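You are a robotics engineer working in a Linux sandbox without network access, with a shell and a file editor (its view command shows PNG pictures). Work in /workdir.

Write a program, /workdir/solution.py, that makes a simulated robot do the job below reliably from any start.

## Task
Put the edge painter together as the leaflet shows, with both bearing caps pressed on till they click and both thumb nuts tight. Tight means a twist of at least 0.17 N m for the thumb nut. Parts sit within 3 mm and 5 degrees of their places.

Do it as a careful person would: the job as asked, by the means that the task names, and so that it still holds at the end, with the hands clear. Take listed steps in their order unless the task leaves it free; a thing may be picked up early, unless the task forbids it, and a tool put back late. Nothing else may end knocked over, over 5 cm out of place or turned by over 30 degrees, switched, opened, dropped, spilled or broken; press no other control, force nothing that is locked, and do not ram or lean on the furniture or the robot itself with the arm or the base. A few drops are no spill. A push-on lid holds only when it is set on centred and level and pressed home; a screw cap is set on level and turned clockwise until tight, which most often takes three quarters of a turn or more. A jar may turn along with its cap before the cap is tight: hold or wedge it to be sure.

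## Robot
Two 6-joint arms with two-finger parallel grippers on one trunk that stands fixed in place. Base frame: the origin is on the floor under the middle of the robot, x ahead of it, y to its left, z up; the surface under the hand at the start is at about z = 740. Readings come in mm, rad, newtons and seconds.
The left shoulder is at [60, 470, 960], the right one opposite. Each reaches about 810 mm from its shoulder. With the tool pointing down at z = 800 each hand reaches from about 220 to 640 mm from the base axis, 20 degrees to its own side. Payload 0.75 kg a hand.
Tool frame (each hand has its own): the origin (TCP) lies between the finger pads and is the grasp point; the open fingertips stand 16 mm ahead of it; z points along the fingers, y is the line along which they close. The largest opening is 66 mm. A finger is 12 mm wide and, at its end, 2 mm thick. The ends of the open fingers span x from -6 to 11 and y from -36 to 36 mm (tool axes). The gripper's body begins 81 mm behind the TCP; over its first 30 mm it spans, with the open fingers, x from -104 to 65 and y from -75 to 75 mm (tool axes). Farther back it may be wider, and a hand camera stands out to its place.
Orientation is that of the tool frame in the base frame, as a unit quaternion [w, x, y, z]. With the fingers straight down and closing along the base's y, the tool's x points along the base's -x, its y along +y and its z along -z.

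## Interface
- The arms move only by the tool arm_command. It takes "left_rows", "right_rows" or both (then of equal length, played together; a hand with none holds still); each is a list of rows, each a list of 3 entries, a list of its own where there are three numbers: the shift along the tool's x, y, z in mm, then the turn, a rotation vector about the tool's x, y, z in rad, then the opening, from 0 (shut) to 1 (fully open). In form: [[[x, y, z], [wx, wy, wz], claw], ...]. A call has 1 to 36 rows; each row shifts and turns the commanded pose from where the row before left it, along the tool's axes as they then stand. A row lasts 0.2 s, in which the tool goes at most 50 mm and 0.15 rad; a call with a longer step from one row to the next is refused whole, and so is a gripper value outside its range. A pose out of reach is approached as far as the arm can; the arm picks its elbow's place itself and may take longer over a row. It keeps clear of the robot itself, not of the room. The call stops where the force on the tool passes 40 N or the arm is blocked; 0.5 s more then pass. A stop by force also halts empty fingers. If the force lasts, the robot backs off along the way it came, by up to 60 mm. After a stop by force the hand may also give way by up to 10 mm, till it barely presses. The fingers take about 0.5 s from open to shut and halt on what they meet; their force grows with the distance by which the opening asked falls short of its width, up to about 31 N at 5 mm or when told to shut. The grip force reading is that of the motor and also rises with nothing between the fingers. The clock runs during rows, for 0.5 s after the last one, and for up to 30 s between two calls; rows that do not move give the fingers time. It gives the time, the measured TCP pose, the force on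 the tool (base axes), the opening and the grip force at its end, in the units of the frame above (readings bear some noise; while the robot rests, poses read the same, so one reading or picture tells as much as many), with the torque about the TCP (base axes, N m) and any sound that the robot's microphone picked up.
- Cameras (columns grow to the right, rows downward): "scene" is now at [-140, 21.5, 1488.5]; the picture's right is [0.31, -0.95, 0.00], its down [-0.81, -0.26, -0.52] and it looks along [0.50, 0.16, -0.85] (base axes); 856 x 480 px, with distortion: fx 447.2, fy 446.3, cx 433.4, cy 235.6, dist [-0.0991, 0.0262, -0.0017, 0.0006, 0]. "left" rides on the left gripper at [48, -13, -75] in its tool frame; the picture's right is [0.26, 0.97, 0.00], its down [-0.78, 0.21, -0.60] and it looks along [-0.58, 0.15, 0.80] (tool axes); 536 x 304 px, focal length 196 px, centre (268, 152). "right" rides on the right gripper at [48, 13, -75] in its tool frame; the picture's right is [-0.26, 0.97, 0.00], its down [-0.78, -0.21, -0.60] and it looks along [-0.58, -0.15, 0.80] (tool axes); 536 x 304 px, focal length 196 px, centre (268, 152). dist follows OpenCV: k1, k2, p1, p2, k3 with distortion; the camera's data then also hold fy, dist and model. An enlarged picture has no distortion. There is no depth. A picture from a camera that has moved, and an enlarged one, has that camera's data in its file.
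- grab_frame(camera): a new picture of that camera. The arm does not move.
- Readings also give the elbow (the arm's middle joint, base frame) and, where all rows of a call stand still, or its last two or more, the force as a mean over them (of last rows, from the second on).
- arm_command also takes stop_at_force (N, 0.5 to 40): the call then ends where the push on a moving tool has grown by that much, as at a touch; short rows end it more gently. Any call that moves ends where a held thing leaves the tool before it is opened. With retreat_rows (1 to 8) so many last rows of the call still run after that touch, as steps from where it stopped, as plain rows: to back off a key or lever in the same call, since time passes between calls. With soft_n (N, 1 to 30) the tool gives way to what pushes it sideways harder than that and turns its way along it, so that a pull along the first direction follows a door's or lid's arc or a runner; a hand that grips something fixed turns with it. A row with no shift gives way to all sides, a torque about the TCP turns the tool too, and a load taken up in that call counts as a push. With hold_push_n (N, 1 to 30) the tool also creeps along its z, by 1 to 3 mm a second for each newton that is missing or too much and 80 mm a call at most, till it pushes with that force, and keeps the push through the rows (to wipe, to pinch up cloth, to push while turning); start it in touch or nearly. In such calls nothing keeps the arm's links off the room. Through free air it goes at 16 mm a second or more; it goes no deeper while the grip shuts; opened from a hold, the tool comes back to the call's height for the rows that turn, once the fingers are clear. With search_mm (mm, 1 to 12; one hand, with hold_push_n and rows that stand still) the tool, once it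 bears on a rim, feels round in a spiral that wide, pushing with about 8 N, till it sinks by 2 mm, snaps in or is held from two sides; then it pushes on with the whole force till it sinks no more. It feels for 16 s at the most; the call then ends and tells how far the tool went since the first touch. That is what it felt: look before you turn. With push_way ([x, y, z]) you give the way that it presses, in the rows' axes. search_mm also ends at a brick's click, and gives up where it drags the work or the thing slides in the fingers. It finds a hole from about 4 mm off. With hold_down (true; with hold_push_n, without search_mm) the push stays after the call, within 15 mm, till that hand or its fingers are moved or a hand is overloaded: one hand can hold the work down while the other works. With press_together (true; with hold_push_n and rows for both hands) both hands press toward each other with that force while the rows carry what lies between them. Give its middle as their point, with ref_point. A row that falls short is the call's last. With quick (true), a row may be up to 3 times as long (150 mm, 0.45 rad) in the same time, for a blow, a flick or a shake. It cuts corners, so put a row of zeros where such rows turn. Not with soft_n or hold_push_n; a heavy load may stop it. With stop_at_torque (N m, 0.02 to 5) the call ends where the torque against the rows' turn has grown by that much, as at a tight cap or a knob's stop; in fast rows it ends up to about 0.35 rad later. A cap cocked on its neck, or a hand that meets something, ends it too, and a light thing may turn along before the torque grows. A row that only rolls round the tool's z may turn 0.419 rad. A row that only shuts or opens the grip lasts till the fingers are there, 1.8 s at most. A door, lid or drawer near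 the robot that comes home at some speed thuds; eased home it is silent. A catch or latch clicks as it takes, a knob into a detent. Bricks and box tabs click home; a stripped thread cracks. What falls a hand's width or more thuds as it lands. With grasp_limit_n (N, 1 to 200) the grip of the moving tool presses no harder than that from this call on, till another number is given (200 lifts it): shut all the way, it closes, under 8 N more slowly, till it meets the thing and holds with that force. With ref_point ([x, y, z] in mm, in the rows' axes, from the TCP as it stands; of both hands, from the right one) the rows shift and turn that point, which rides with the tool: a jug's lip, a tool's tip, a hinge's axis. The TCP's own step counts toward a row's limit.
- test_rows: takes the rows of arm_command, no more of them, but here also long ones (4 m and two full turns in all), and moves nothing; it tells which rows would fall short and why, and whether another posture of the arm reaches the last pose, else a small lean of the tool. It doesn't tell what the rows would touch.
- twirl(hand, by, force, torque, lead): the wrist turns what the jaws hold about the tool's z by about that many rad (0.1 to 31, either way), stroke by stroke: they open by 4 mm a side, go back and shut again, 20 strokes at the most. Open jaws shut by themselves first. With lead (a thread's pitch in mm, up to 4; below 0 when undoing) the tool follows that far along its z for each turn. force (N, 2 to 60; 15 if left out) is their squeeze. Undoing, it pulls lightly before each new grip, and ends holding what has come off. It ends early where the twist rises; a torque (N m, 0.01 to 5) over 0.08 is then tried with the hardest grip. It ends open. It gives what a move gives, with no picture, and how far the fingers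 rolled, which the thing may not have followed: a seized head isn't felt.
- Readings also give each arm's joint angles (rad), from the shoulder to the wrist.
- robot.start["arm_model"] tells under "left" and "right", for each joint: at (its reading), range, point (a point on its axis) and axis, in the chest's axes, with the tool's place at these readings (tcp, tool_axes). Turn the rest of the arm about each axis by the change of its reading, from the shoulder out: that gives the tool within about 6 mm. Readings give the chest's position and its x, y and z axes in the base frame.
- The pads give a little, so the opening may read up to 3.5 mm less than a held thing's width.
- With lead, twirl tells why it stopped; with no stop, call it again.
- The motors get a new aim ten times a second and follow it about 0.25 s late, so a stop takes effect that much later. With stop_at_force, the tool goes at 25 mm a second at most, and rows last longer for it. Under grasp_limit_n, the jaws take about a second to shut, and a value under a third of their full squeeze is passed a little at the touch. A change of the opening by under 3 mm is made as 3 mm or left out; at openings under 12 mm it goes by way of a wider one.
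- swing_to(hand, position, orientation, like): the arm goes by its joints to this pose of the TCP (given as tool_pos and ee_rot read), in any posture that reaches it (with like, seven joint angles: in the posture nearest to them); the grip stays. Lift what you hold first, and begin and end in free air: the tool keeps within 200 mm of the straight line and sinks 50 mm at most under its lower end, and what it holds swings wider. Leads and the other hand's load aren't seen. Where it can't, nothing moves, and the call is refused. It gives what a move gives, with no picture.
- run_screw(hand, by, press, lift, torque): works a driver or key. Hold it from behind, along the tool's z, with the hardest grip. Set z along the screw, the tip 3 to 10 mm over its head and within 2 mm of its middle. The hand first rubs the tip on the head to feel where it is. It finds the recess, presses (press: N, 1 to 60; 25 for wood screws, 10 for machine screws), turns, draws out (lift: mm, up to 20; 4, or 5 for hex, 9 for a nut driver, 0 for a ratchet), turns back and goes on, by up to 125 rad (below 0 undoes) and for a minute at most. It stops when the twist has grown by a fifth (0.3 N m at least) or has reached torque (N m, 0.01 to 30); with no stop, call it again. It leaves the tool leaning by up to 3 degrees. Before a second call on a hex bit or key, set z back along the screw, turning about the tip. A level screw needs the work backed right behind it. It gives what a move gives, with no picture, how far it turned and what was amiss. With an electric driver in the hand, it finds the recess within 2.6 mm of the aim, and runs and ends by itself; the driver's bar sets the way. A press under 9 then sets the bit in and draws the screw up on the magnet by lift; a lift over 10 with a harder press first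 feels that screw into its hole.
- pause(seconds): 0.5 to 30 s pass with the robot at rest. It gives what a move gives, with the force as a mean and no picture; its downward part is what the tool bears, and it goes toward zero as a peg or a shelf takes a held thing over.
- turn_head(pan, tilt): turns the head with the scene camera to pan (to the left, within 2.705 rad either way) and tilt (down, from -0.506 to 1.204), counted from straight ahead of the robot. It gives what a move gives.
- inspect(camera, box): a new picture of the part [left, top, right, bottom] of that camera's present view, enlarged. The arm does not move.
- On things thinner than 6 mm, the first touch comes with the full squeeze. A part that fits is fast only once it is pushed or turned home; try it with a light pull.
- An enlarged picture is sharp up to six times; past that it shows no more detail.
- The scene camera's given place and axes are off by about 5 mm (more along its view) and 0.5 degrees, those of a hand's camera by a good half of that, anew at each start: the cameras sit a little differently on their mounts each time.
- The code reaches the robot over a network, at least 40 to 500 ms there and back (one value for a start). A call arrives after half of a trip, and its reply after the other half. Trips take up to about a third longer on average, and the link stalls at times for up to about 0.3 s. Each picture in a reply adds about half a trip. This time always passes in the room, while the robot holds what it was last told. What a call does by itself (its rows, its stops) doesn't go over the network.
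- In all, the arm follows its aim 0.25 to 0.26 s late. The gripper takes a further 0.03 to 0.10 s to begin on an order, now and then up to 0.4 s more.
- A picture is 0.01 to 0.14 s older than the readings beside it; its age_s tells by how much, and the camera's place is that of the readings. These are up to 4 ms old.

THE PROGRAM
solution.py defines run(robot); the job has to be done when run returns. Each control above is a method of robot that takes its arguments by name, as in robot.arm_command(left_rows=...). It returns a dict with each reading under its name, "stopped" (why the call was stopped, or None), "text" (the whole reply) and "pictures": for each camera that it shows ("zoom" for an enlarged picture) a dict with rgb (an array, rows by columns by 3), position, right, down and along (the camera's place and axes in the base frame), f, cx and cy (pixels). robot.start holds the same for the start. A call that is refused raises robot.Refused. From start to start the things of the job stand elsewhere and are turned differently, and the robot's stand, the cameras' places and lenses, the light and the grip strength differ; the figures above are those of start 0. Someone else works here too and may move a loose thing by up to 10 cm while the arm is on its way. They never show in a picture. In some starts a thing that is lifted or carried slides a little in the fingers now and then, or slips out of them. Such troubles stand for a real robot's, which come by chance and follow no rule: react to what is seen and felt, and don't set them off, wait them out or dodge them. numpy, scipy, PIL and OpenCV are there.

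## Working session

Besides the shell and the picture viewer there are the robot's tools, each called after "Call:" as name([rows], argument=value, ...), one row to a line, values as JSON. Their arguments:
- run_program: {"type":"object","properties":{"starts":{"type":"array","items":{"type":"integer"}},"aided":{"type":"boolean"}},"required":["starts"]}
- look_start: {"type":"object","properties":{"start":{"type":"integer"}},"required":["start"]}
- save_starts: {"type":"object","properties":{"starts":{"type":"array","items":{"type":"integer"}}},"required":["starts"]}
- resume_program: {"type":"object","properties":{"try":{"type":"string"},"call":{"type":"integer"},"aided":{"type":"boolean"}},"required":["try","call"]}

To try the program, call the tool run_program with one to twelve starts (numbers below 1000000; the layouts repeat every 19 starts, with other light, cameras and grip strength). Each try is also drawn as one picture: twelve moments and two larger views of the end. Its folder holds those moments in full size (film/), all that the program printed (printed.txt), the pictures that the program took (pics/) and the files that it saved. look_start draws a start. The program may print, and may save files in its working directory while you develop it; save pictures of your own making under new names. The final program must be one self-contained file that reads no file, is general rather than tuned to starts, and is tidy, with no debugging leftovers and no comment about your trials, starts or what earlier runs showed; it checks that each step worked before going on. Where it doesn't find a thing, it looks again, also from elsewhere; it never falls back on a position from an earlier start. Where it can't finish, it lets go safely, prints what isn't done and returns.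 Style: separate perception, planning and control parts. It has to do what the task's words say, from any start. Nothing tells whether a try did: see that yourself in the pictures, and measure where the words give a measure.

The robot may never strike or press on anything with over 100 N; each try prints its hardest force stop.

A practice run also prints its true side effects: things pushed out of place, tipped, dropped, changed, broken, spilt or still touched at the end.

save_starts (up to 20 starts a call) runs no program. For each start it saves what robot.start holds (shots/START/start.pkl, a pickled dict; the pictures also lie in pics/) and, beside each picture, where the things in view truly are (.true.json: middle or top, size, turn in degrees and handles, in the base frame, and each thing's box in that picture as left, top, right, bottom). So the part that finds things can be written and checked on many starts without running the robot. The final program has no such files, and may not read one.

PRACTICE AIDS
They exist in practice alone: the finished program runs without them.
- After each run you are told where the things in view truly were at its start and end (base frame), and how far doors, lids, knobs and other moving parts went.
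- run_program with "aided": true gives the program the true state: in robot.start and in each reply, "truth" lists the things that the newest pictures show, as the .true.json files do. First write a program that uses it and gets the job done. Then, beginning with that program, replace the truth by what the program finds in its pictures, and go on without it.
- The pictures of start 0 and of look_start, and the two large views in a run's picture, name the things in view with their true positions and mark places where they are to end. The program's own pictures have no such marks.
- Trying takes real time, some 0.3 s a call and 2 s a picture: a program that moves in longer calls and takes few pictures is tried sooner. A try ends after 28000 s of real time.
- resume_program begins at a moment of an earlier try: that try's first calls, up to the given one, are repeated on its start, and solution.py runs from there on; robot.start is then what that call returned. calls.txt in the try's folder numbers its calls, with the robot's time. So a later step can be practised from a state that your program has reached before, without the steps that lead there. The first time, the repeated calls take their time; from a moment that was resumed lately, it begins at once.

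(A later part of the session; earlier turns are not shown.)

```bash
cd /workdir && cat src/d_parts.py src/j_plan.py
```

```text
def bearing_posts(shape, half, inner, outer, foot, top, slot):
    """Two posts across the y axis, each with a slot for the roller's axle that ends at the height slot."""
    outline = [(foot, -half), (top, -half), (top, -3.5), (slot, -3.5), (slot, 3.5), (top, 3.5), (top, half), (foot, half)]
    for near, far in ((inner, outer), (-outer, -inner)):
        shape.prism(outline, 1, near, far, 0.5)
        shape.block((-half, near, 0), (half, far, slot), 0.4)
        for side in (1, -1):
            shape.block((3.5 * side, near, 0), (half * side, far, top), 0.4)


def frame_shape():
    shape = Shape(2.0)
    shape.box((-80, -42, 0), (80, 42, 12), 1.0, (0.6, 1, 1))
    bearing_posts(shape, 15, 18.5, 28.5, 12, 45.5, 35.5)
    for k in (1, -1):
        for x in (9, -9):
            shape.cylinder((x, 23.5 * k, 45.5), (x, 23.5 * k, 52), 1.5, (0, 0.4, 0.3), 1.0)
        shape.cylinder((62 * k, 28 * k, 12), (62 * k, 28 * k, 50), 8, (0.3, 1, 1.5))
        shape.cylinder((62 * k, 28 * k, 50), (62 * k, 28 * k, 65), 2.9, (0, 1, 0.5), 1.5)
        shape.box((31 * k - 2, -15, 12), (31 * k + 2, 15, 16), 0.3, (0.3, 0.5, 1))
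    return shape


def trough_shape():
    shape = Shape(1.5)
    shape.prism([(-28, -18), (28, -18), (28, 18), (-28, 18)], 2, 0, 22, 1.0, corner=3)
    shape.prism([(-25, -15), (-25, 15), (25, 15), (25, -15)], 2, 0, 22, 0.8, (0, 0, 1), 1.5)
    for k in (1, -1):
        shape.block((25 * k, -16, 0), (28 * k, 16, 22), 0.6)
        shape.block((-26, 15 * k, 0), (26, 18 * k, 22), 0.6)
    shape.block((-26, -16, 0), (26, 16, 3), 0.6)
    return shape


def wiper_shape():
    shape = Shape(1.0)
    shape.prism([(0, -8.5), (22, -8.5), (22, 8.5), (0, 8.5), (0, 2), (9, 2), (9, -2), (0, -2)], 1, -14.5, 14.5, 0.4)
    shape.block((-8.5, -14.5, 9), (8.5, 14.5, 22), 0.35)
    for k in (1, -1):
        shape.block((2 * k, -14.5, 0), (8.5 * k, 14.5, 22), 0.35)
    return shape


def roller_shape():
    shape = Shape(1.5)
    shape.cylinder((0, -12, 0), (0, 12, 0), 16.1, rounding=1.0)
    for k in (1, -1):
        shape.cylinder((0, 12 * k, 0), (0, 17.2 * k, 0), 4, (0.5, 1, 0.5), 0.5)
        shape.cylinder((0, 17.2 * k, 0), (0, 28 * k, 0), 2.95, (0, 1, 1), 0.3)
    return shape


def cradle_shape():
    shape = Shape(1.5)
    shape.box((-25, -30, 0), (25, 30, 4.7), 0.8, (0.6, 1, 1))
    bearing_posts(shape, 12, 20, 28.2, 4.7, 27.7, 21)
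    return shape


def cap_shape():
    shape = Shape(0.8)
    shape.box((-15, -5, -6), (15, 5, 6), 0.3, corner=2)
    for x in (9, -9):
        shape.ring(np.array([x, 0, -6]), -EZ, 2.4, True, 0.4)
    return shape


def deck_shape():
    shape = Shape(2.0)
    for k in (1, -1):
        outline = k * np.array([(30, -17, 0), (76.3, -17, 0), (76.3, 40.8, 0), (48, 40.8, 0), (48, 17, 0), (30, 17, 0)])
        for a, b in zip(outline, outline[1:]):
            out = unit(np.cross(b - a, EZ))
            shape.edge(a + 3 * EZ, b + 3 * EZ, EZ, out, trim=3)
            shape.edge(a, b, -EZ, out, weight=0.3, trim=3)
        shape.edge((14.2 * k, -13, 3), (14.2 * k, 13, 3), EZ, -k * EX)
        shape.ring(np.array([62 * k, 28 * k, 3]), EZ, 3.2, True, 1.5)
        shape.block((14.2 * k, -17, 0), (76.3 * k, 17, 3))
        shape.block((48 * k, 0, 0), (76.3 * k, 40.8 * k, 3))
        shape.box((-30, 15.35 * k - 1.65, 0), (30, 15.35 * k + 1.65, 16.7), 0.4, (0.3, 1, 1))
    return shape


def nut_shape():
    shape = Shape(0.8)
    shape.cylinder((0, 0, -7), (0, 0, 7), 10.8)
    for k in (1, -1):
        shape.ring(7 * k * EZ, k * EZ, 3.3, True)
    return shape


def mat_shape(whole):
    """The cutting mat of this workplace, about its middle, and the two mats beside it.

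    Either their far and side outlines, or the outlines and lines as far as nothing is likely to lie on them.
    """
    shape = Shape(5.0)
    for low, high, first in ((-240, 240, -180), (270, 750, 310), (-780, -300, -720)):
        shape.prism([(-200, low), (200, low), (200, high), (-200, high)], 2, -1, 0, weights=(0, 0, 1))
        for x in (-188, *range(-170, 140, 50)):
            shape.edge((x, low + 14, 0), (x, high - 14, 0), EZ, EZ, kind=Shape.LINE)
        for y in (low + 12, high - 12, *range(first, high - 15, 50)):
            shape.edge((-186, y, 0), (160, y, 0), EZ, EZ, kind=Shape.LINE)
    x, y, kind = shape.samples[:, [0, 1, 14]].T
    shape.samples = shape.samples[(kind == Shape.EDGE) & (x > -150) if whole else (x < 165) & (y > -345) & (y < 420)]
    return shape


def plate_shape():
    """The plate on which the robot's arms stand, in the base frame."""
    shape = Shape(1.0)
    shape.block((-100, -700, 780), (195, 700, 800))
    return shape


class Gripper:
    """The hand, in the axes of its tool."""
    TIP, TIP_HALF_WIDTH, WIDEST = np.array([4.1, 0.0, 15.35]), 4.7, 66.0
    _shapes = {}

    @classmethod
    def shape(cls, gap):
        gap = round(gap * 5) / 5
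        if gap not in cls._shapes:
            shape = cls._shapes[gap] = Shape(1.5)
            for side in (1, -1):
                cls._add_finger(shape, side, gap)
            shape.block((-104, -75, -120), (65, 75, -81), 25)
            shape.block((30, -30, -81), (62, 30, -65), 25)
            shape.block((-50, -50, -250), (50, 50, -120))
        return cls._shapes[gap]

    @staticmethod
    def _add_finger(shape, side, gap):
        def point(x, z, thickness=0.0):
            return np.array([x, side * (gap / 2 - 0.2 + 0.098 * (15.35 - z) + thickness), z])

        front, back, heel = point(8.7, 15.35), point(-0.55, 15.35), point(-21.95, -45)
        outer, knuckle = point(8.7, 15.35, 3.5), point(19.7, -32.75, 15.7)
        for a, b, weight in ((front, back, 2), (back, heel, 1), (outer, outer + 0.6 * (knuckle - outer), 1),
                             (point(1.5, 2), point(10.3, -37.1), 0.5)):
            shape.edge(a, b, 0, 0, 0, weight, Shape.BARREL)
        shape.solid([front, back, outer, point(-0.55, 15.35, 2), point(-24.5, -53), point(-24.5, -53, 19), point(19.7, -32.75),
                     knuckle, point(17.6, -53), point(17.6, -53, 19)], -1.0)
        shape.block(point(9.6, -37, 0.5), point(25.6, -53, 20), -0.5)
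        shape.block(point(-24, -50), point(20, -81, 19))


class Pinch:
    """A way to hold a thing, from any side round the line along which the fingers close.

    The fingers aim at a point. reach tells how far past it their tips may go: toward the bottom and the other three
    sides in turn, or one figure for all sides. Only a pinch that fits can put the thing on its seat.
    """

    def __init__(self, close, width, point, reach, dislike=0.0, fits=True):
        self.close, self.width, self.point, self.reach, self.dislike = close, width, point, reach, dislike
        self.misfit = 0.0 if fits else np.inf

    def grips(self):
        """Poses of the tool in the thing's axes."""
        bottom = -EZ if abs(self.close[2]) < 0.5 else -EX
        sides = [rot(self.close * k * np.pi / 2) @ bottom for k in range(4)]
        for step, close in itertools.product(range(48), (self.close, -self.close)):
            ahead = rot(self.close * step * np.pi / 24) @ bottom
            axes = np.column_stack([np.cross(close, ahead), close, ahead])
            depth = self.reach if np.isscalar(self.reach) else min(
                (room - Gripper.TIP_HALF_WIDTH * abs(side @ axes[:, 0])) / (side @ ahead)
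                for side, room in zip(sides, self.reach) if side @ ahead > 0.55)
            yield pose(self.point + depth * ahead - axes @ Gripper.TIP, axes)


class Kind:
    """What is known of one kind of thing.

    colour: its brightness, redness and yellowness against the mat's, and their tolerances. rests: its poses on the
    table, the likeliest first; it may be put down in the first few, its stages. twins: turns after which it looks the
    same. axle: the axis about which it is round.
    """

    def __init__(self, name, shape, colour, rests, pinches=(), stages=1, twins=(np.eye(4), turn(EZ, np.pi)), axle=None):
        self.name, self.shape, self.colour, self.twins, self.axle = name, shape, np.array(colour), twins, axle
        self.rests = [shift(z=-apply(r, shape.skin)[:, 2].min()) @ r for r in rests]
        self.stages = self.rests[:stages]
        self.radius = np.linalg.norm(shape.skin[:, :2], axis=1).max()
        pairs = [(grip, pinch) for pinch in pinches for grip in pinch.grips()]
        self.grips = np.array([grip for grip, _ in pairs])
        self.widths, self.dislikes, self.misfits = (np.array([getattr(pinch, name) for _, pinch in pairs]) for name in ("width", "dislike", "misfit"))

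    def box(self, place, margin):
        """The corners of a box round it at a pose."""
        return apply(place, corners(self.shape.skin.min(0) - margin, self.shape.skin.max(0) + margin))

    def sits(self, place, seat):
        """Whether a measured pose is that of a seat, as nearly as a picture can tell."""
        miss = offset(place, seat)
        turned = norm(miss[3:]) if self.axle is None else angle_between(place[:3, :3] @ self.axle, seat[:3, :3] @ self.axle)
        return abs(miss[2]) < 2.2 and norm(miss[:2]) < 3 and turned < 5 * DEG

    def headings(self, rest):
        """The turns about the vertical in which it looks different in this rest."""
        up = rest[2, :3]
        if self.axle is not None and abs(self.axle @ up) > 0.9:
            return [0.0]
        halved = self.axle is not None or (abs(up[2]) > 0.9 and len(self.twins) > 1)
        return np.arange(0, np.pi if halved else 2 * np.pi, min(4 / self.radius, np.pi / 14))


UPRIGHT, ON_SIDE, ON_END, OVERTURNED = np.eye(4), turn(EX, np.pi / 2), turn(EY, np.pi / 2), turn(EX, np.pi)
BLUE, WHITE = ((-0.1, -0.28, -0.34), (0.6, 0.13, 0.13)), ((0.55, 0.09, 0.09), (0.35, 0.13, 0.13))
RED, BLACK = ((-0.3, 1.1, 0.2), (0.9, 0.55, 0.3)), ((-1.0, 0.12, 0.12), (0.72, 0.2, 0.22))
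BRASS, WOOD = ((-0.1, 0.33, 1.1), (1.0, 0.2, 0.48)), ((-0.15, 0.37, 0.8), (0.6, 0.15, 0.33))
IN_CRADLE, FRAME_FOOT = shift(z=24), np.array([80, 42])

FRAME = Kind("frame", frame_shape(), BLUE, [UPRIGHT], [Pinch(EY, 57, (0, 0, 30), (6, 8, 6, 8))])
TROUGH = Kind("trough", trough_shape(), WHITE, [UPRIGHT, ON_SIDE, OVERTURNED], [
    Pinch(EX, 56, (0, 0, 12), (4, 10, 6, 10)), Pinch(EY, 36, (0, 0, 11), (6, 10, 6, 10), fits=False),
    *(Pinch(EX, 56, (0, y, 15), (4, 4, 4, 4), 3.0, False) for y in (8, -8))], 2)
WIPER = Kind("wiper", wiper_shape(), RED, [UPRIGHT, ON_END, ON_SIDE, OVERTURNED], [
    Pinch(EX, 17, (0, 0, 13), (5, 9, 6, 9)), Pinch(EY, 29, (0, 0, 15), (4, 5, 4, 5), 0.2)], 3)
ROLLER = Kind("roller", roller_shape(), BRASS, [UPRIGHT], [
    Pinch(EY, 24, (0, 0, 0), -7.0), Pinch(EX, 32, (0, 0, 0), (6, 9, 6, 9), 3.0, False)], axle=EY)
CRADLE = Kind("cradle", cradle_shape(), WOOD, [UPRIGHT])
FULL_CRADLE = Kind("cradle", cradle_shape().join(ROLLER.shape, IN_CRADLE), WOOD, [UPRIGHT])
CAP = Kind("bearing cap", cap_shape(), BLACK, [ON_SIDE, UPRIGHT, OVERTURNED], [
    Pinch(EX, 30, (0, 0, 0), (3.5, 2.8, 3.5, 2.8)), Pinch(EY, 10, (0, 0, 0), (3.5, 10, 3.5, 10), 0.5, False),
    Pinch(EZ, 12, (0, 0, 0), (10, 2.8, 10, 2.8), 0.5, False)], 2)
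DECK = Kind("deck", deck_shape(), WHITE, [UPRIGHT], [
    Pinch(EY, 34, (0, 0, 9), (3, 20, 4, 20), fits=False), *(Pinch(EY, 34, (x, 0, 7.5), 0.0) for x in (24, -24))])
NUT = Kind("thumb nut", nut_shape(), BRASS, [UPRIGHT, ON_SIDE], [
    Pinch(rot(EZ * k * np.pi / 4) @ EY, 22, (0, 0, 0), (4, 7, 4, 7)) for k in range(4)], twins=(UPRIGHT, OVERTURNED), axle=EZ)
MAT, MAT_OUTLINE, PLATE = mat_shape(False), mat_shape(True), plate_shape()

SEATS = {TROUGH: [shift(z=12)], WIPER: [shift(26.5, 0, 24), shift(-26.5, 0, 24)], ROLLER: [shift(z=38.5)],
         CAP: [shift(0, 23.5, 51.5), shift(0, -23.5, 51.5)], DECK: [shift(z=50)], NUT: [shift(62, 28, 60), shift(-62, -28, 60)]}
ENTRY = {TROUGH: 33.5, WIPER: 10.0, ROLLER: 10.0, CAP: 6.5, DECK: 15.0, NUT: 12.0}  # height over the seat at which it meets the frame
THREAD_LENGTH, THREAD_PITCH = 6.3, 1.0
REST_HEIGHT = {CAP: 1.5, NUT: THREAD_LENGTH}  # height over the seat at which it rests till it is fastened


# ======================================================================== planning

class Move:
    """One transfer of a thing: which arm takes it with which of its grips, and its goal, a pose on the table or a seat.

    A thing that is hard to reach is taken askew, so that the closing fingers turn it a little on the table.
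    """

    def __init__(self, thing, arm, grip, goal, seat=None, skew=0.0):
        self.thing, self.arm, self.goal, self.seat, self.skew = thing, arm, goal, seat, skew
        self.grip, self.width = thing.kind.grips[grip], thing.kind.widths[grip]
        self.wide = min(self.width + 12 + 25 * abs(skew), Gripper.WIDEST)
        self.parting = min(self.width + 5, Gripper.WIDEST)

    def taking(self, place):
        """The pose of the tool that takes the thing from a place."""
        return skewed(place, self.skew) @ self.grip


def skewed(place, angle):
    return nudged(place, np.r_[np.zeros(5), angle])


def strain(q):
    """How badly postures suit fine work: a stretched elbow, a straight wrist, joints near their ends."""
    return (((1.2 - q[..., 2]) / 0.3).clip(0) ** 2 + ((0.7 - q[..., 4]) / 0.3).clip(0) ** 2 + ((q[..., 4] - 1.9) / 0.2).clip(0) ** 2
            + ((np.abs(q[..., 3]) - 0.7) / 0.5).clip(0) ** 2 + ((np.abs(q[..., 5]) - 2.5) / 0.4).clip(0) ** 2)


def frame_gap(places, points):
    """How far the nearest of the points keeps from the frame's foot at each of its poses."""
    local = apply(np.linalg.inv(places), points)[..., :2]
    return np.linalg.norm((np.abs(local) - FRAME_FOOT).clip(0), axis=-1).min(-1)


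def upright(arm, point, roll):
    """The pose of the tool at a point, pointing straight down, in which its last joint reads roll."""
    tool = pose(point, OVERTURNED[:3, :3])
    return tool @ turn(EZ, arm.linkage.side * (np.nan_to_num(arm.calibration.joints(tool)[5]) - roll))


class Planner:
    """Chooses arms, grips, resting places and views."""
    TRANSFER, STEEPEST, SKEWS = 6.0, 53 * DEG, np.array([-16, -8, 8, 16, 0]) * DEG
    PROBES = np.vstack([corners((-104, -75, -120), (65, 75, -81)), corners((-24, -50, -53), (25, 50, -37))])

    def __init__(self, world, arms):
        self.world, self.arms = world, arms
        self.random = np.random.default_rng(0)

    def _costs(self, kind, places):
        """The cost of holding a thing at each place with each arm and grip; infinite where that can't be."""
        tools = np.asarray(places)[:, None] @ kind.grips
        lean = np.arccos((-tools[..., 2, 2]).clip(-1, 1))
        possible = (lean < self.STEEPEST) & (np.abs(tools[..., 2, 1]) < 0.2)
        possible[possible] = self.world.room(apply(tools[possible], self.PROBES)).min(1) > 4
        costs = np.full((len(places), len(self.arms), len(kind.grips)), np.inf)
        for k, arm in enumerate(self.arms):
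            q = arm.calibration.rough_joints(tools[possible])
            raised = arm.calibration.rough_joints(shift(z=50) @ tools[possible])
            good = arm.linkage.allows(q, 0.025) & arm.linkage.allows(raised)
            costs[:, k][possible] = np.where(good, strain(q) + (lean[possible] / (22 * DEG)) ** 2, np.inf)
        return costs + kind.dislikes

    def _has_room(self, move, place, taking, standing):
        """Whether the open hand can come to the thing at a place to take it, or else leave it there."""
        hand = Gripper.shape(move.wide if taking else move.parting)
        least = 2.0 if move.seat is None else 2.5 if move.thing.kind is DECK else 0.5
        for back in (0, 20, 45):
            tool = (move.taking(place) if taking else place @ move.grip) @ shift(z=-back)
            if (self.world.room(apply(tool, hand.skin)).min() < 0.8 or self.world.clearance(hand, tool, standing) < least
                    or hand.clearance(move.thing.kind.shape, inv(tool) @ place) < 0.5 + abs(move.skew) * 3):
                return False
        return True

    def _widened(self, move, standing):
        """The move, with fingers that part as far at its goal as there is room for."""
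        for extra in (14, 11, 8, 5):
            move.parting = min(move.width + extra, Gripper.WIDEST)
            if self._has_room(move, move.goal, False, standing):
                break
        return move

    def _stages(self, thing, path):
        """Poses on the own mat in which the thing may be put down, off the path that the frame is to take."""
        spots = apply(self.world.mat, grid((-175, -210), (125, 210), 20).reshape(-1, 3))
        spots = spots[spots[:, 0] > 240 + thing.kind.radius / 2]
        outlines = np.vstack([apply(other.pose, shape.skin[::3])[:, :2] for other, shape in self.world.standing(thing)])
        gaps = np.linalg.norm(spots[:, None, :2] - outlines, axis=2).min(1)
        gaps = np.minimum(gaps, [frame_gap(path, spot[None]).min() - 10 for spot in spots]) - thing.kind.radius
        spots = spots[gaps > np.clip(np.sort(gaps)[-25], 8, 35)]
        return [pose(spot, rot(EZ * yaw)) @ rest for spot in self.random.permutation(spots)[:40] for rest in thing.kind.stages
                for yaw in np.arange(8) * np.pi / 4]

    def _cheapest_chain(self, costs, goals, direct):
        """The holds, each (place, arm, grip), that lead from one of the last places, by way of the middle ones, to one of
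        the first few, the goals. Unless direct, only the way to the best of the middle ones."""
        first = len(costs) - len(self.SKEWS)
        worth = np.r_[np.zeros(goals), np.full(len(costs) - goals, np.inf)]
        for _ in range(3):
            worth[goals:first] = (costs[goals:first] + (costs + worth[:, None, None]).min(0)).min((1, 2)) + self.TRANSFER
        if not direct:
            worth[:goals], worth[goals:first] = np.inf, np.minimum(worth[goals:first], 100)
        onward, places, chain = costs + worth[:, None, None], np.arange(first, len(costs)), []
        while places[0] >= goals and len(chain) < (8 if direct else 2):
            total = costs[places] + onward.min(0)
            if np.isinf(total.min()):
                return None
            k, arm, grip = np.unravel_index(total.argmin(), total.shape)
            chain += [(places[k], arm, grip), (onward[:, arm, grip].argmin(), arm, grip)]
            places = [chain[-1][0]]
        return chain

    def next_move(self, thing, direct=True, path=None):
        """The first transfer of the cheapest chain that brings a thing to its seat. Unless direct, it ends on the table."""
        kind, standing = thing.kind, self.world.standing(thing)
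        path = self.world.frame.pose[None] if path is None else path
        seats = self.world.open_seats(kind)
        places = [*(path[-1] @ seats), *self._stages(thing, path)]
        first, checked = len(places), set()
        skews = np.r_[np.zeros(first), self.SKEWS]
        costs = self._costs(kind, places + [skewed(thing.pose, skew) for skew in self.SKEWS])
        places += [thing.pose] * len(self.SKEWS)
        costs[:len(seats)] = 3 * costs[:len(seats)] + kind.misfits
        costs[len(seats):first] += 10 * (kind is ROLLER)
        costs[first:-1] += np.inf if kind.axle is not None else 5 + 20 * np.abs(skews[first:-1, None, None])
        costs[first:] += self.random.uniform(0, 2 * thing.failures + 1e-3, costs[first:].shape)
        for k, arm in enumerate(self.arms):
            if arm.load is thing:
                misses = np.abs(arm.hold @ kind.grips - np.eye(4))[:, :3] @ (30, 30, 30, 1)
                grip = (misses.sum(1) + np.abs(kind.widths - arm.load_width)).argmin()
                costs[first:] = np.inf
                costs[-1, k, grip] = 0
                checked.add((len(places) - 1, grip, True))
        for _ in range(600):
            chain = self._cheapest_chain(costs, len(seats), direct)
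            if chain is None:
                break
            moves = [Move(thing, self.arms[arm], grip, places[at], seats[at] if at < len(seats) else None, skews[at]) for at, arm, grip in chain]
            for (at, _, grip), move, taking in zip(chain, moves, itertools.cycle((True, False))):
                if (at, grip, taking) not in checked and not self._has_room(move, move.goal, taking, standing):
                    costs[at, :, grip] = np.inf
                    break
                checked.add((at, grip, taking))
            else:
                moves[0].goal, moves[0].seat = moves[1].goal, moves[1].seat
                return self._widened(moves[0], standing)
        raise Trouble("there is no way to move the " + kind.name)

    def _building_prices(self, sites):
        """How hard it is to put the remaining parts on the frame at each site."""
        prices = np.zeros(len(sites))
        for thing in self.world.things:
            if thing.kind in SEATS and not thing.done:
                seats, options = apply(sites, np.array(SEATS[thing.kind])[:, :3, 3]), []
                for arm in self.arms:
                    q = arm.calibration.rough_joints(poses(seats + 10 * EZ, np.broadcast_to(OVERTURNED[:3, :3], seats.shape + (3,))))
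                    stretch = ((np.linalg.norm((seats - arm.linkage.shoulder)[..., :2], axis=-1) - 535) / 25).clip(0) ** 2
                    if thing.kind in (NUT, CAP):
                        stretch = np.where(q[..., 2] > 0.7, 2 * stretch, np.inf)
                    far = thing.loose and norm((thing.pose[:3, 3] - arm.linkage.shoulder)[:2]) > 620
                    options.append(stretch + far * (25 if thing.kind is ROLLER else self.TRANSFER / 2))
                prices += np.min(options, 0).mean(1)
        return prices

    def drag(self):
        """The move that drags the frame to the best site to build on, its path, and the things that must first be taken
        out of its way. There is no move if it may stay."""
        world, frame = self.world, self.world.frame
        steps = np.array(list(itertools.product(range(-195, 196, 15), range(-195, 196, 15), range(-60, 61, 12))))
        parts = steps[:, None] * np.linspace(0, 1, 13)[:, None]
        turns = Rotation.from_rotvec(parts.reshape(-1, 3)[:, 2:] * DEG * EZ).as_matrix().reshape(parts.shape + (3,))
        paths, moving = poses(frame.pose[:3, 3] + parts * (1, 1, 0), turns @ frame.pose[:3, :3]), steps.any(1)
        feet = apply(paths[:, -1], corners((-80, -42, 0), (80, 42, 0)))
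        inside = (np.abs(apply(inv(world.mat), feet)[..., :2] - (-17, 0)) < (168, 255)).all((1, 2)) & (feet[..., 0].min(1) > 230)
        prices = self._building_prices(paths[:, -1]) + moving * (8 + np.hypot(steps[:, 0], steps[:, 1]) / 30 + np.abs(steps[:, 2]) / 15)
        kept = np.isfinite(prices) & (inside | ~moving)
        paths, prices, moving, blocks = paths[kept], prices[kept], moving[kept], {}
        for thing, shape in world.standing(frame):
            outline = apply(thing.pose, shape.skin)
            outline = outline[ConvexHull(outline[:, :2]).vertices]
            gaps = frame_gap(paths, np.linspace(outline, np.roll(outline, 1, 0), 3).reshape(-1, 3))
            blocks[thing] = moving & (gaps.min(1) < np.minimum(14, gaps[:, 0] - 0.5))
            removal = np.inf if thing.kind in (CRADLE, ROLLER) else self.TRANSFER + 2 * thing.failures
            prices += np.where(blocks[thing], removal, np.minimum(((35 - gaps[:, -1]) / 12).clip(0) ** 2, 5))
        for site in np.argsort(prices)[:300]:
            if np.isinf(prices[site]):
                break
            if not moving[site]:
                return None, None, []
            in_way = [thing for thing, blocked in blocks.items() if blocked[site]]
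            standing = [pair for pair in world.standing(frame) if pair[0] not in in_way]
            costs = self._costs(FRAME, paths[site, ::6]).max(0)
            for arm, grip in zip(*np.unravel_index(np.argsort(costs, None)[:min(np.isfinite(costs).sum(), 4)], costs.shape)):
                move = Move(frame, self.arms[arm], grip, paths[site, -1])
                if all(self._has_room(move, place, True, standing) for place in paths[site, ::6]):
                    return self._widened(move, standing), paths[site], in_way
        raise Trouble("the frame can't be brought within reach")

    def presser(self, seat):
        """The arm that can best press on a cap at this seat, and the tool's pose on the frame with its fingertips on the cap."""
        outward, options = np.sign(seat[1, 3]) * EY, []
        for arm, way in itertools.product(self.arms, (-outward, outward)):
            axes = np.column_stack([way, np.cross(-EZ, way), -EZ])
            grip = pose(seat[:3, 3] + 6 * EZ + 0.7 * outward - axes @ Gripper.TIP, axes)
            q = arm.calibration.joints(self.world.frame.pose @ grip)
            if arm.linkage.allows(q):
                options.append((strain(q) + (way @ outward > 0) * (0.3 + 9 * self.world.deck.done) + 0.2 * arm.parked, arm, grip))
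        if not options:
            raise Trouble("no hand can press on the bearing cap")
        return min(options, key=lambda option: option[0])[1:]

    def turner(self, point):
        """The arm that can best turn a nut at this point."""
        strains = [strain(arm.calibration.joints(upright(arm, point, 0.0))) for arm in self.arms]
        return self.arms[np.nan_to_num(strains, nan=np.inf).argmin()]

    def _views(self, arm, targets, distance, lean):
        """Poses above all things in which the arm's camera looks at the targets from this far, and their strains."""
        count = len(targets)
        axes = (Rotation.from_rotvec(self.random.normal(0, lean * DEG, (count, 3)) * (1, 1, 0))
                * Rotation.from_rotvec(self.random.uniform(-np.pi, np.pi, (count, 1)) * EZ)).as_matrix() @ OVERTURNED[:3, :3]
        tools = poses(targets - (axes @ apply(arm.mount, np.reshape(distance, (-1, 1)) * EZ)[..., None])[..., 0], axes)
        q, skin = arm.calibration.rough_joints(tools), apply(tools, Gripper.shape(Gripper.WIDEST).skin[::3])
        good = arm.linkage.allows(q, 0.15) & (skin[..., 2].min(1) > World.ABOVE_ALL - 8) & (self.world.room(skin).min(1) > 30)
        return tools[good], strain(q[good])

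    def calibration_view(self, arm, first):
        """A good view of the mat in which the arm's calibration is least sure of itself. The first is high and upright."""
        targets = apply(self.world.mat, self.random.uniform((-110, -180, 0), (50, 180, 0), (1500, 3)))
        tools, strains = self._views(arm, targets, *((355, 4) if first else (255, 18)))
        steep = (tools @ arm.mount)[:, 2, 2] < -0.7
        tools = tools[np.argsort(np.maximum(strains, 1) + 9 * ~steep, kind="stable")[:25]]
        return max(tools, key=lambda tool: np.trace(arm.calibration.camera(arm.calibration.rough_joints(tool), arm.mount)[1][:3, :3]))

    def view(self, thing, point, distance, facing=EZ):
        """The arm and pose for a clear look at a point of a thing from about the side to which it is facing, and its cost."""
        options = []
        for arm in (arm for arm in self.arms if arm.load is None):
            tools, strains = self._views(arm, np.tile(point, (600, 1)), distance * self.random.uniform(1, 1.2, (600, 1)), 16)
            eyes = (tools @ arm.mount)[:, :3, 3]
            costs = strains + 20 * (0.75 - unit(eyes - point) @ facing).clip(0) + 3 * (eyes[:, 2] - point[2] < 0.6 * distance) + 0.5 * arm.parked
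            for other, shape in self.world.standing(thing):
                costs += 6 * shape.hides(apply(inv(other.pose), eyes), apply(inv(other.pose), point))
            options += [(arm, tool, cost) for tool, cost in zip(tools, costs)]
        return min(options, key=lambda option: option[2], default=(None, None, np.inf))
```

```bash
cd /workdir && cat dev/harness.py dev/truth.py; cat tr.sh nf.sh t.sh o.sh dev/lg.py
```

```text
class Log:
    def __init__(s,robot): s.r=robot; s.log=[]; s.start=robot.start; s.n=0; s.Refused=robot.Refused; s.clock=0; s.truth=robot.start.get('truth')
    def __getattr__(s,n):
        def f(**k):
            try: r=getattr(s.r,n)(**k)
            except s.Refused as e: s.n+=1;note('REFUSED',n,e);raise
            s.n+=1; s.clock=r.get('clock',s.clock)
            if r.get('truth'): s.truth=r['truth']
            extra={a:b for a,b in r.items() if a not in s.start and not a.endswith('mean force') and a not in ('stopped','text','pictures','taken','stops so far') and 'allow a turn' not in a and 'times;' not in a and not a.startswith('stopped in')}
            if extra or r.get('stopped'): note('EXTRA',n,r.get('stopped'),extra)
            s.log.append((s.n,n,k,{a:(b if a!='pictures' else {c:{x:y for x,y in p.items() if x!='rgb'} for c,p in b.items()}) for a,b in r.items()}))
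            return r
        return f
LOG=None;LOOKS=[];NOTES=[]
def fmt(a):
    if isinstance(a,np.ndarray) and a.shape==(6,): return '[%s | %s]'%(' '.join('%.1f'%x for x in a[:3]),' '.join('%.1f'%x for x in a[3:]/DEG))
    if isinstance(a,(float,np.floating)): return '%.2f'%a
    return str(a).replace('\n',' ; ')
def note(*a): NOTES.append('%d %s'%(LOG.n,' '.join(fmt(x) for x in a)))
def draw(pic,cam,bodies):
    im=np.ascontiguousarray(np.clip(255*(pic.rgb[...,::-1].clip(0)/255)**0.7,0,255).astype('u1'))
    t=Traces(pic,cam,bodies,4)
    if len(t.body):
        gap,tr=t.match(np.zeros(len(t.body)),0.9)
        for p,w in zip(t.pixels,tr):
            cv2.circle(im,tuple(int(v) for v in np.round(p*16)),12,(0,255,0) if w>0.4 else (0,0,255),-1,cv2.LINE_AA,4)
    return im
def hook():
    look,measure,transfer,drag=Sight.look,Sight._measure,Skills.transfer,Skills.drag
    def look2(s,arm,*a,**k):
        before=arm.calibration.state.copy();t0=time.time()
        rec=dict(hand=arm.hand,mount=arm.mount,gap=arm.gap,hold=arm.hold if arm.load else None,held=s.world.things.index(arm.load) if arm.load else None,things=[(t.kind.name,t.pose,t.covariance,t.seat,t.held) for t in s.world.things],mat=s.world.mat)
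        try: look(s,arm,*a,**k)
        finally:
            cam=s.camera;bodies=[Body(MAT,s.world.mat)]+list(s.bodies.values())
            note('look',arm.hand,offset(arm.tool(),arm.calibration.tool(arm.q,before)),'sup %.2f n %d'%(cam.support,cam.count),' '.join('%s%d'%(t.kind.name.split()[-1][:2],100*b.support) for t,b in s.bodies.items() if b.count>=20),'%.1fs'%(time.time()-t0))
            cv2.imwrite('L%03d.jpg'%LOG.n,np.hstack([draw(p,cam,bodies) for p in s.pictures]))
            LOOKS.append(dict(rec,n=LOG.n,q=arm.q.copy(),cam=cam.pose,cov=cam.covariance))
    def measure2(s,thing,body,camera,*wide):
        b=measure(s,thing,body,camera,*wide)
        rest=[Body(x.shape,x.pose) for t,x in s.bodies.items() if t is not thing]
        cv2.imwrite('L%03d.jpg'%LOG.n,np.hstack([draw(p,camera,[Body(MAT,s.world.mat),b]+rest) for p in s.pictures]))
        return b
    def describe(m):
        th=m.thing;t=m.taking(th.pose);g=m.goal@m.grip
        note('MOVE',th.kind.name,m.arm.hand,'w%d lean %d>%d skew %d'%(m.width,np.degrees(np.arccos(min(1,-t[2,2]))),np.degrees(np.arccos(min(1,-g[2,2]))),m.skew/DEG),th.pose[:2,3].round(),'->',m.goal[:2,3].round(),'seat' if m.seat is not None else '')
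    def transfer2(s,m): describe(m);transfer(s,m)
    def drag2(s,m): describe(m);drag(s,m)
    Sight.look,Sight._measure,Skills.transfer,Skills.drag=look2,measure2,transfer2,drag2
main=run
def run(robot):
    global LOG
    LOG=Log(robot);hook();t0=time.time()
    try: main(LOG)
    except Exception:
        import traceback;note(traceback.format_exc());print(traceback.format_exc()[-700:])
    finally:
        print('calls',LOG.n,'clock %.0f real %.0f'%(LOG.clock,time.time()-t0))
        open('notes.txt','w').write('\n'.join(NOTES)+'\n')
        pickle.dump(LOG.log,open('log.pkl','wb'));pickle.dump(LOOKS,open('looks.pkl','wb'))
import io,base64
def _kinds(): return {k:v for k,v in globals().items() if isinstance(v,Kind)}
class _P(pickle.Pickler):
    def persistent_id(s,o):
        if isinstance(o,Log): return 'robot'
        if isinstance(o,(Picture,itertools.cycle)): return 'none'
        if isinstance(o,Kind): return next((k for k,v in _kinds().items() if v is o),None)
        if isinstance(o,type) and o.__name__ in globals() and globals()[o.__name__] is o: return o.__name__
class _U(pickle.Unpickler):
    def persistent_load(s,i): return LOG if i=='robot' else None if i=='none' else globals()[i]
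def save_state(job):
    sight=job.sight;keep=sight.pictures,sight.camera,sight.bodies;sight.pictures=sight.camera=sight.bodies=None
    try:
        with open('state_%d.pkl'%LOG.n,'wb') as f: _P(f).dump(job)
    except Exception as e: note('no state',e)
    sight.pictures,sight.camera,sight.bodies=keep
STATE=None;JOB=None
def hook_job():
    install,init,screw,insert=Job._install,Job.__init__,Skills.screw,Skills._insert
    def install2(s,thing):
        if thing.done: return
        save_state(s);note('STATE',thing.kind.name);install(s,thing)
    def init2(s,robot):
        global JOB
        JOB=s
        if STATE is None: return init(s,robot)
        s.__dict__.update(_U(io.BytesIO(base64.b64decode(STATE[1]))).load().__dict__);s.head_poses=itertools.cycle(s.HEAD_POSES);s.world.sounds='';LOG.n=STATE[0]
    def screw2(s,nut): save_state(JOB);note('STATE screw');r=screw(s,nut);LOG.grab_frame(camera=[a for a in s.arms if not a.parked][0].hand);note('  final yaw',nut_yaws());return r
    def insert2(s,m): save_state(JOB);note('STATE insert');insert(s,m)
    Job._install,Job.__init__,Skills.screw,Skills._insert=install2,init2,screw2,insert2
    prepare=Job._prepare
    Job._prepare=lambda s,f: None if STATE else prepare(s,f)
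hook_job()
def nut_yaws():
    t=LOG.truth or []
    f=[x for x in t if 'painter frame' in x['name']]
    return f and (f[0]['centre'][:2],f[0]['yaw'],[(n['yaw']-f[0]['yaw'])%360 for n in t if 'thumb' in n['name'] and n['centre'][2]>760])
def hook_nut():
    grip,shut=Skills._grip_nut,Arm.shut_on
    def grip2(s,*a):
        h=grip(s,*a);note('  yaw',nut_yaws());return h
    def shut2(s,w):
        r=shut(s,w);note('  shut',s.gap,LOG.log[-1][3].get(s.hand+'_finger_force'));return r
    Skills._grip_nut,Arm.shut_on=grip2,shut2
hook_nut()
import pickle,json,time,os,sys
np.set_printoptions(suppress=True,precision=2,linewidth=200)
NAMES={'edge painter frame':FRAME,'paint trough':TROUGH,'paint wiper':WIPER,'paint roller':ROLLER,'roller cradle':CRADLE,'guide deck':DECK,'bearing cap':CAP,'thumb nut':NUT}
MATS=[(395, 70), (395, 120), (495, 20), (395, 70), (395, -80), (395, 20), (395, 20), (395, 20), (395, 70), (495, 20), (445, 20), (445, 70), (395, 70), (445, 70), (445, 20), (495, 20), (395, 120), (495, 120), (445, 20)]
LAYOUTS=[[('edge painter frame', 414.0, 89.0, -171.0), ('paint trough', 440.0, 307.0, 124.0), ('paint roller', 354.0, 273.0, -74.0), ('paint wiper', 287.0, 116.0, 105.0), ('guide deck', 456.0, -90.0, -3.0), ('bearing cap', 444.0, -233.0, 29.0), ('bearing cap', 235.0, 118.0, -75.0), ('thumb nut', 507.0, -6.0, -14.0), ('thumb nut', 347.0, -186.0, -154.0)], [('edge painter frame', 400.0, 95.0, 173.0), ('paint trough', 498.0, 245.0, 34.0), ('paint roller', 402.0, 231.0, -66.0), ('paint wiper', 227.0, 136.0, -139.0), ('guide deck', 427.0, -96.0, 54.0), ('bearing cap', 495.0, 179.0, -14.0), ('bearing cap', 413.0, 336.0, -74.0), ('thumb nut', 296.0, 241.0, -138.0), ('thumb nut', 246.0, -114.0, 77.0)], [('edge painter frame', 452.0, 70.0, -166.0), ('paint trough', 615.0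, 10.0, 76.0), ('paint roller', 481.0, 184.0, -108.0), ('paint wiper', 388.0, -25.0, 41.0), ('guide deck', 538.0, -220.0, 74.0), ('bearing cap', 648.0, 116.0, -170.0), ('bearing cap', 495.0, -51.0, 68.0), ('thumb nut', 428.0, -109.0, -104.0), ('thumb nut', 445.0, -182.0, -18.0)], [('edge painter frame', 418.0, 94.0, -165.0), ('paint trough', 498.0, 235.0, 116.0), ('paint roller', 284.0, 235.0, -89.0), ('paint wiper', 269.0, -97.0, -131.0), ('guide deck', 432.0, -176.0, 70.0), ('bearing cap', 287.0, 91.0, 80.0), ('bearing cap', 342.0, -210.0, 84.0), ('thumb nut', 456.0, -53.0, -125.0), ('thumb nut', 323.0, -73.0, -2.0)], [('edge painter frame', 360.0, -153.0, 175.0), ('paint trough', 458.0, -35.0, -133.0), ('paint roller', 294.0, 78.0, -66.0), ('paint wiper', 335.0, -252.0, -17.0), ('guide deck', 514.0, -294.0, 85.0), ('bearing cap', 224.0, -65.0, -116.0), ('bearing cap', 411.0, 59.0, 17.0), ('thumb nut', 526.0, -165.0, 116.0), ('thumb nut', 485.0, 61.0, 37.0)], [('edge painter frame', 420.0, 11.0, -170.0), ('paint trough', 315.0, 189.0, -17.0), ('paint roller', 445.0, 188.0, -104.0), ('paint wiper', 540.0, 154.0, 135.0), ('guide deck', 394.0, -147.0, -152.0), ('bearing cap', 247.0, 142.0, -113.0), ('bearing cap', 548.0, -71.0, -169.0), ('thumb nut', 374.0, 95.0, -84.0), ('thumb nut', 259.0, 58.0, 8.0)], [('edge painter frame', 433.0, 16.0, 91.0), ('paint trough', 544.0, 237.0, -132.0), ('paint roller', 407.0, 181.0, -98.0), ('paint wiper', 514.0, 166.0, 123.0), ('guide deck', 360.0, -209.0, 105.0), ('bearing cap', 261.0, -119.0, -143.0), ('bearing cap', 546.0, -6.0, -11.0), ('thumb nut', 478.0, -128.0, 90.0), ('thumb nut', 226.0, -43.0, 121.0)], [('edge painter frame', 379.0, 19.0, 56.0), ('paint trough', 407.0, 226.0, 134.0), ('paint roller', 295.0, 156.0, -85.0), ('paint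 wiper', 489.0, 166.0, -18.0), ('guide deck', 440.0, -233.0, 102.0), ('bearing cap', 527.0, -47.0, 76.0), ('bearing cap', 490.0, -95.0, -155.0), ('thumb nut', 355.0, -293.0, 134.0), ('thumb nut', 289.0, -124.0, -167.0)], [('edge painter frame', 405.0, 63.0, -91.0), ('paint trough', 509.0, -13.0, -63.0), ('paint roller', 288.0, 198.0, -83.0), ('paint wiper', 294.0, 82.0, -66.0), ('guide deck', 454.0, -170.0, -60.0), ('bearing cap', 390.0, 252.0, -116.0), ('bearing cap', 499.0, 230.0, -40.0), ('thumb nut', 232.0, 31.0, 163.0), ('thumb nut', 236.0, -206.0, 51.0)], [('edge painter frame', 530.0, 20.0, -90.0), ('paint trough', 611.0, 77.0, -88.0), ('paint roller', 560.0, 167.0, -61.0), ('paint wiper', 630.0, -89.0, 17.0), ('guide deck', 490.0, -169.0, 96.0), ('bearing cap', 343.0, -108.0, 18.0), ('bearing cap', 335.0, -200.0, 106.0), ('thumb nut', 354.0, -1.0, 53.0), ('thumb nut', 427.0, 73.0, -30.0)], [('edge painter frame', 515.0, 9.0, 16.0), ('paint trough', 443.0, 175.0, -28.0), ('paint roller', 289.0, 130.0, -98.0), ('paint wiper', 312.0, -109.0, 130.0), ('guide deck', 477.0, -131.0, -15.0), ('bearing cap', 331.0, 55.0, -32.0), ('bearing cap', 282.0, -189.0, -32.0), ('thumb nut', 504.0, -243.0, 131.0), ('thumb nut', 373.0, -34.0, -72.0)], [('edge painter frame', 549.0, 158.0, -81.0), ('paint trough', 573.0, 302.0, 65.0), ('paint roller', 432.0, 162.0, -96.0), ('paint wiper', 559.0, 25.0, 176.0), ('guide deck', 401.0, -48.0, 4.0), ('bearing cap', 415.0, 84.0, -115.0), ('bearing cap', 334.0, 251.0, -141.0), ('thumb nut', 493.0, -177.0, -160.0), ('thumb nut', 333.0, -130.0, 44.0)], [('edge painter frame', 399.0, 100.0, -96.0), ('paint trough', 512.0, 227.0, 41.0), ('paint roller', 282.0, 171.0, -95.0), ('paint wiper', 535.0, 336.0, 10.0), ('guide deck', 450.0, -184.0, 158.0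), ('bearing cap', 485.0, 7.0, 76.0), ('bearing cap', 379.0, -13.0, 14.0), ('thumb nut', 295.0, -127.0, 117.0), ('thumb nut', 523.0, 74.0, -128.0)], [('edge painter frame', 518.0, 57.0, -174.0), ('paint trough', 354.0, -5.0, -143.0), ('paint roller', 458.0, 185.0, -111.0), ('paint wiper', 459.0, 323.0, -102.0), ('guide deck', 550.0, -88.0, -15.0), ('bearing cap', 525.0, -213.0, -82.0), ('bearing cap', 360.0, 149.0, -124.0), ('thumb nut', 420.0, -64.0, -161.0), ('thumb nut', 382.0, -148.0, 126.0)], [('edge painter frame', 480.0, 20.0, -90.0), ('paint trough', 557.0, 152.0, -86.0), ('paint roller', 446.0, 175.0, -87.0), ('paint wiper', 555.0, 52.0, 161.0), ('guide deck', 481.0, -225.0, -100.0), ('bearing cap', 332.0, 37.0, -55.0), ('bearing cap', 347.0, -150.0, -35.0), ('thumb nut', 376.0, 35.0, 68.0), ('thumb nut', 369.0, -62.0, -178.0)], [('edge painter frame', 469.0, 10.0, 102.0), ('paint trough', 613.0, 170.0, -100.0), ('paint roller', 404.0, 163.0, -102.0), ('paint wiper', 328.0, 80.0, 110.0), ('guide deck', 479.0, -154.0, 6.0), ('bearing cap', 610.0, 34.0, 68.0), ('bearing cap', 481.0, 230.0, -42.0), ('thumb nut', 366.0, -127.0, -1.0), ('thumb nut', 490.0, -251.0, 25.0)], [('edge painter frame', 423.0, 136.0, -87.0), ('paint trough', 316.0, 179.0, -20.0), ('paint roller', 282.0, 273.0, -65.0), ('paint wiper', 474.0, 360.0, 124.0), ('guide deck', 519.0, -78.0, -85.0), ('bearing cap', 343.0, -10.0, 152.0), ('bearing cap', 400.0, -172.0, -21.0), ('thumb nut', 526.0, 88.0, -46.0), ('thumb nut', 372.0, -81.0, -78.0)], [('edge painter frame', 503.0, 55.0, -79.0), ('paint trough', 515.0, 365.0, 2.0), ('paint roller', 559.0, 236.0, -123.0), ('paint wiper', 449.0, 178.0, 149.0), ('guide deck', 573.0, -121.0, 3.0), ('bearing cap', 333.0, 245.0, 66.0), ('bearing cap', 344.0, -97.0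, -39.0), ('thumb nut', 400.0, 160.0, 32.0), ('thumb nut', 464.0, -98.0, 44.0)], [('edge painter frame', 480.0, 20.0, -90.0), ('paint trough', 565.0, 61.0, 104.0), ('paint roller', 371.0, 94.0, -111.0), ('paint wiper', 278.0, -224.0, -5.0), ('guide deck', 522.0, -214.0, 80.0), ('bearing cap', 332.0, 24.0, -175.0), ('bearing cap', 454.0, 195.0, -85.0), ('thumb nut', 521.0, 191.0, -135.0), ('thumb nut', 332.0, -133.0, 69.0)]]
def layout_of(things):
    f=[t for t in things if t['name']=='edge painter frame'][0]
    return int(np.argmin([np.hypot(L[0][1]-f['centre'][0],L[0][2]-f['centre'][1])+abs((L[0][3]-f['yaw']+180)%360-180) for L in LAYOUTS]))
def truth_world(i,world=None):
    w=world or World();w.mat=shift(*MATS[i],740)
    for name,x,y,yaw in LAYOUTS[i]+[('roller cradle',*t[1:]) for t in LAYOUTS[i] if t[0]=='paint roller']:
        k=NAMES[name];th=next((x for x in w.things if x.kind is k and x.pose is None),None)
        rest=shift(z=24) if k is ROLLER else k.rests[0]
        th.put(pose((x,y,740),rot(EZ*yaw*DEG))@rest,2,2)
    return w
#!/bin/bash
# tr.sh RUN: troubles, odd sounds, retries
for d in runs/$1*; do echo "== $d $(grep -c MOVE $d/notes.txt) moves, $(grep -c rubbed $d/notes.txt) rubs"; grep -E "TROUBLE|EXTRA|Error|REFUSED|survey misses" $d/notes.txt | grep -vE "torque grew|'snap'" | cut -c1-150; done
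#!/bin/bash
# nf.sh RUN: short notes
for d in runs/$1*; do echo "== $d"; grep -vE " look |guess|found|mount| hold |STATE|lined|at nut|  shut|  yaw|stroke False|seated thumb|settled|release|holes|measured|torque grew" $d/notes.txt; done
#!/bin/bash
cat src/[a-k]_*.py dev/truth.py "$@" > /tmp/run_$$.py; python3 /tmp/run_$$.py $ARGS
#!/bin/bash
# offline with harness: o.sh dev/tX.py ; load_state(tag,n) gives the job
cat src/[a-z]_*.py dev/truth.py dev/harness.py dev/off.py "$@" > /tmp/run_$$.py; python3 /tmp/run_$$.py $ARGS
d=sorted(__import__('glob').glob('runs/'+sys.argv[1]+'*'),key=len)[0];lo,hi=int(sys.argv[2]),int(sys.argv[3])
def q2R(q): return Rotation.from_quat([q[1],q[2],q[3],q[0]]).as_matrix()
cmd={};f=lambda v,s=1,p='%6.1f':''.join(p%x for x in np.asarray(v)*s)
for n,name,k,r in pickle.load(open(d+'/log.pkl','rb')):
    moved=[]
    if name=='swing_to': cmd[k['hand']]=pose(k['position'],q2R(k['orientation']));moved=[k['hand']]
    elif name=='arm_command':
        for h in ('left','right'):
            if h+'_rows' in k:
                for s,w,c in k[h+'_rows']: cmd[h]=cmd.get(h,np.eye(4))@pose(s,rot(w))
                moved.append(h)
    elif 'hand' in k: moved=[k['hand']]
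    for h in moved:
        if lo<=n<=hi:
            L=Linkage(h);T=pose(r[h+'_tool_pos'],q2R(r[h+'_ee_rot']));q=L.joints(T);qc=L.joints(cmd[h])
            print(n,name[:5],'%5.1f'%r['clock'],f(T[:3,3]),'|e',f(T[:3,3]-cmd[h][:3,3],1,'%5.1f'),'|lag',f(q-qc,1000,'%4.0f'),'|F',f(r.get(h+'_mean force',r[h+'_contact_force']),1,'%5.1f'),'|T',f(r[h+'_wrist_torque'],1,'%6.2f'),'|g',r[h+'_finger_gap'],(r['stopped'] or '')[:60])
```

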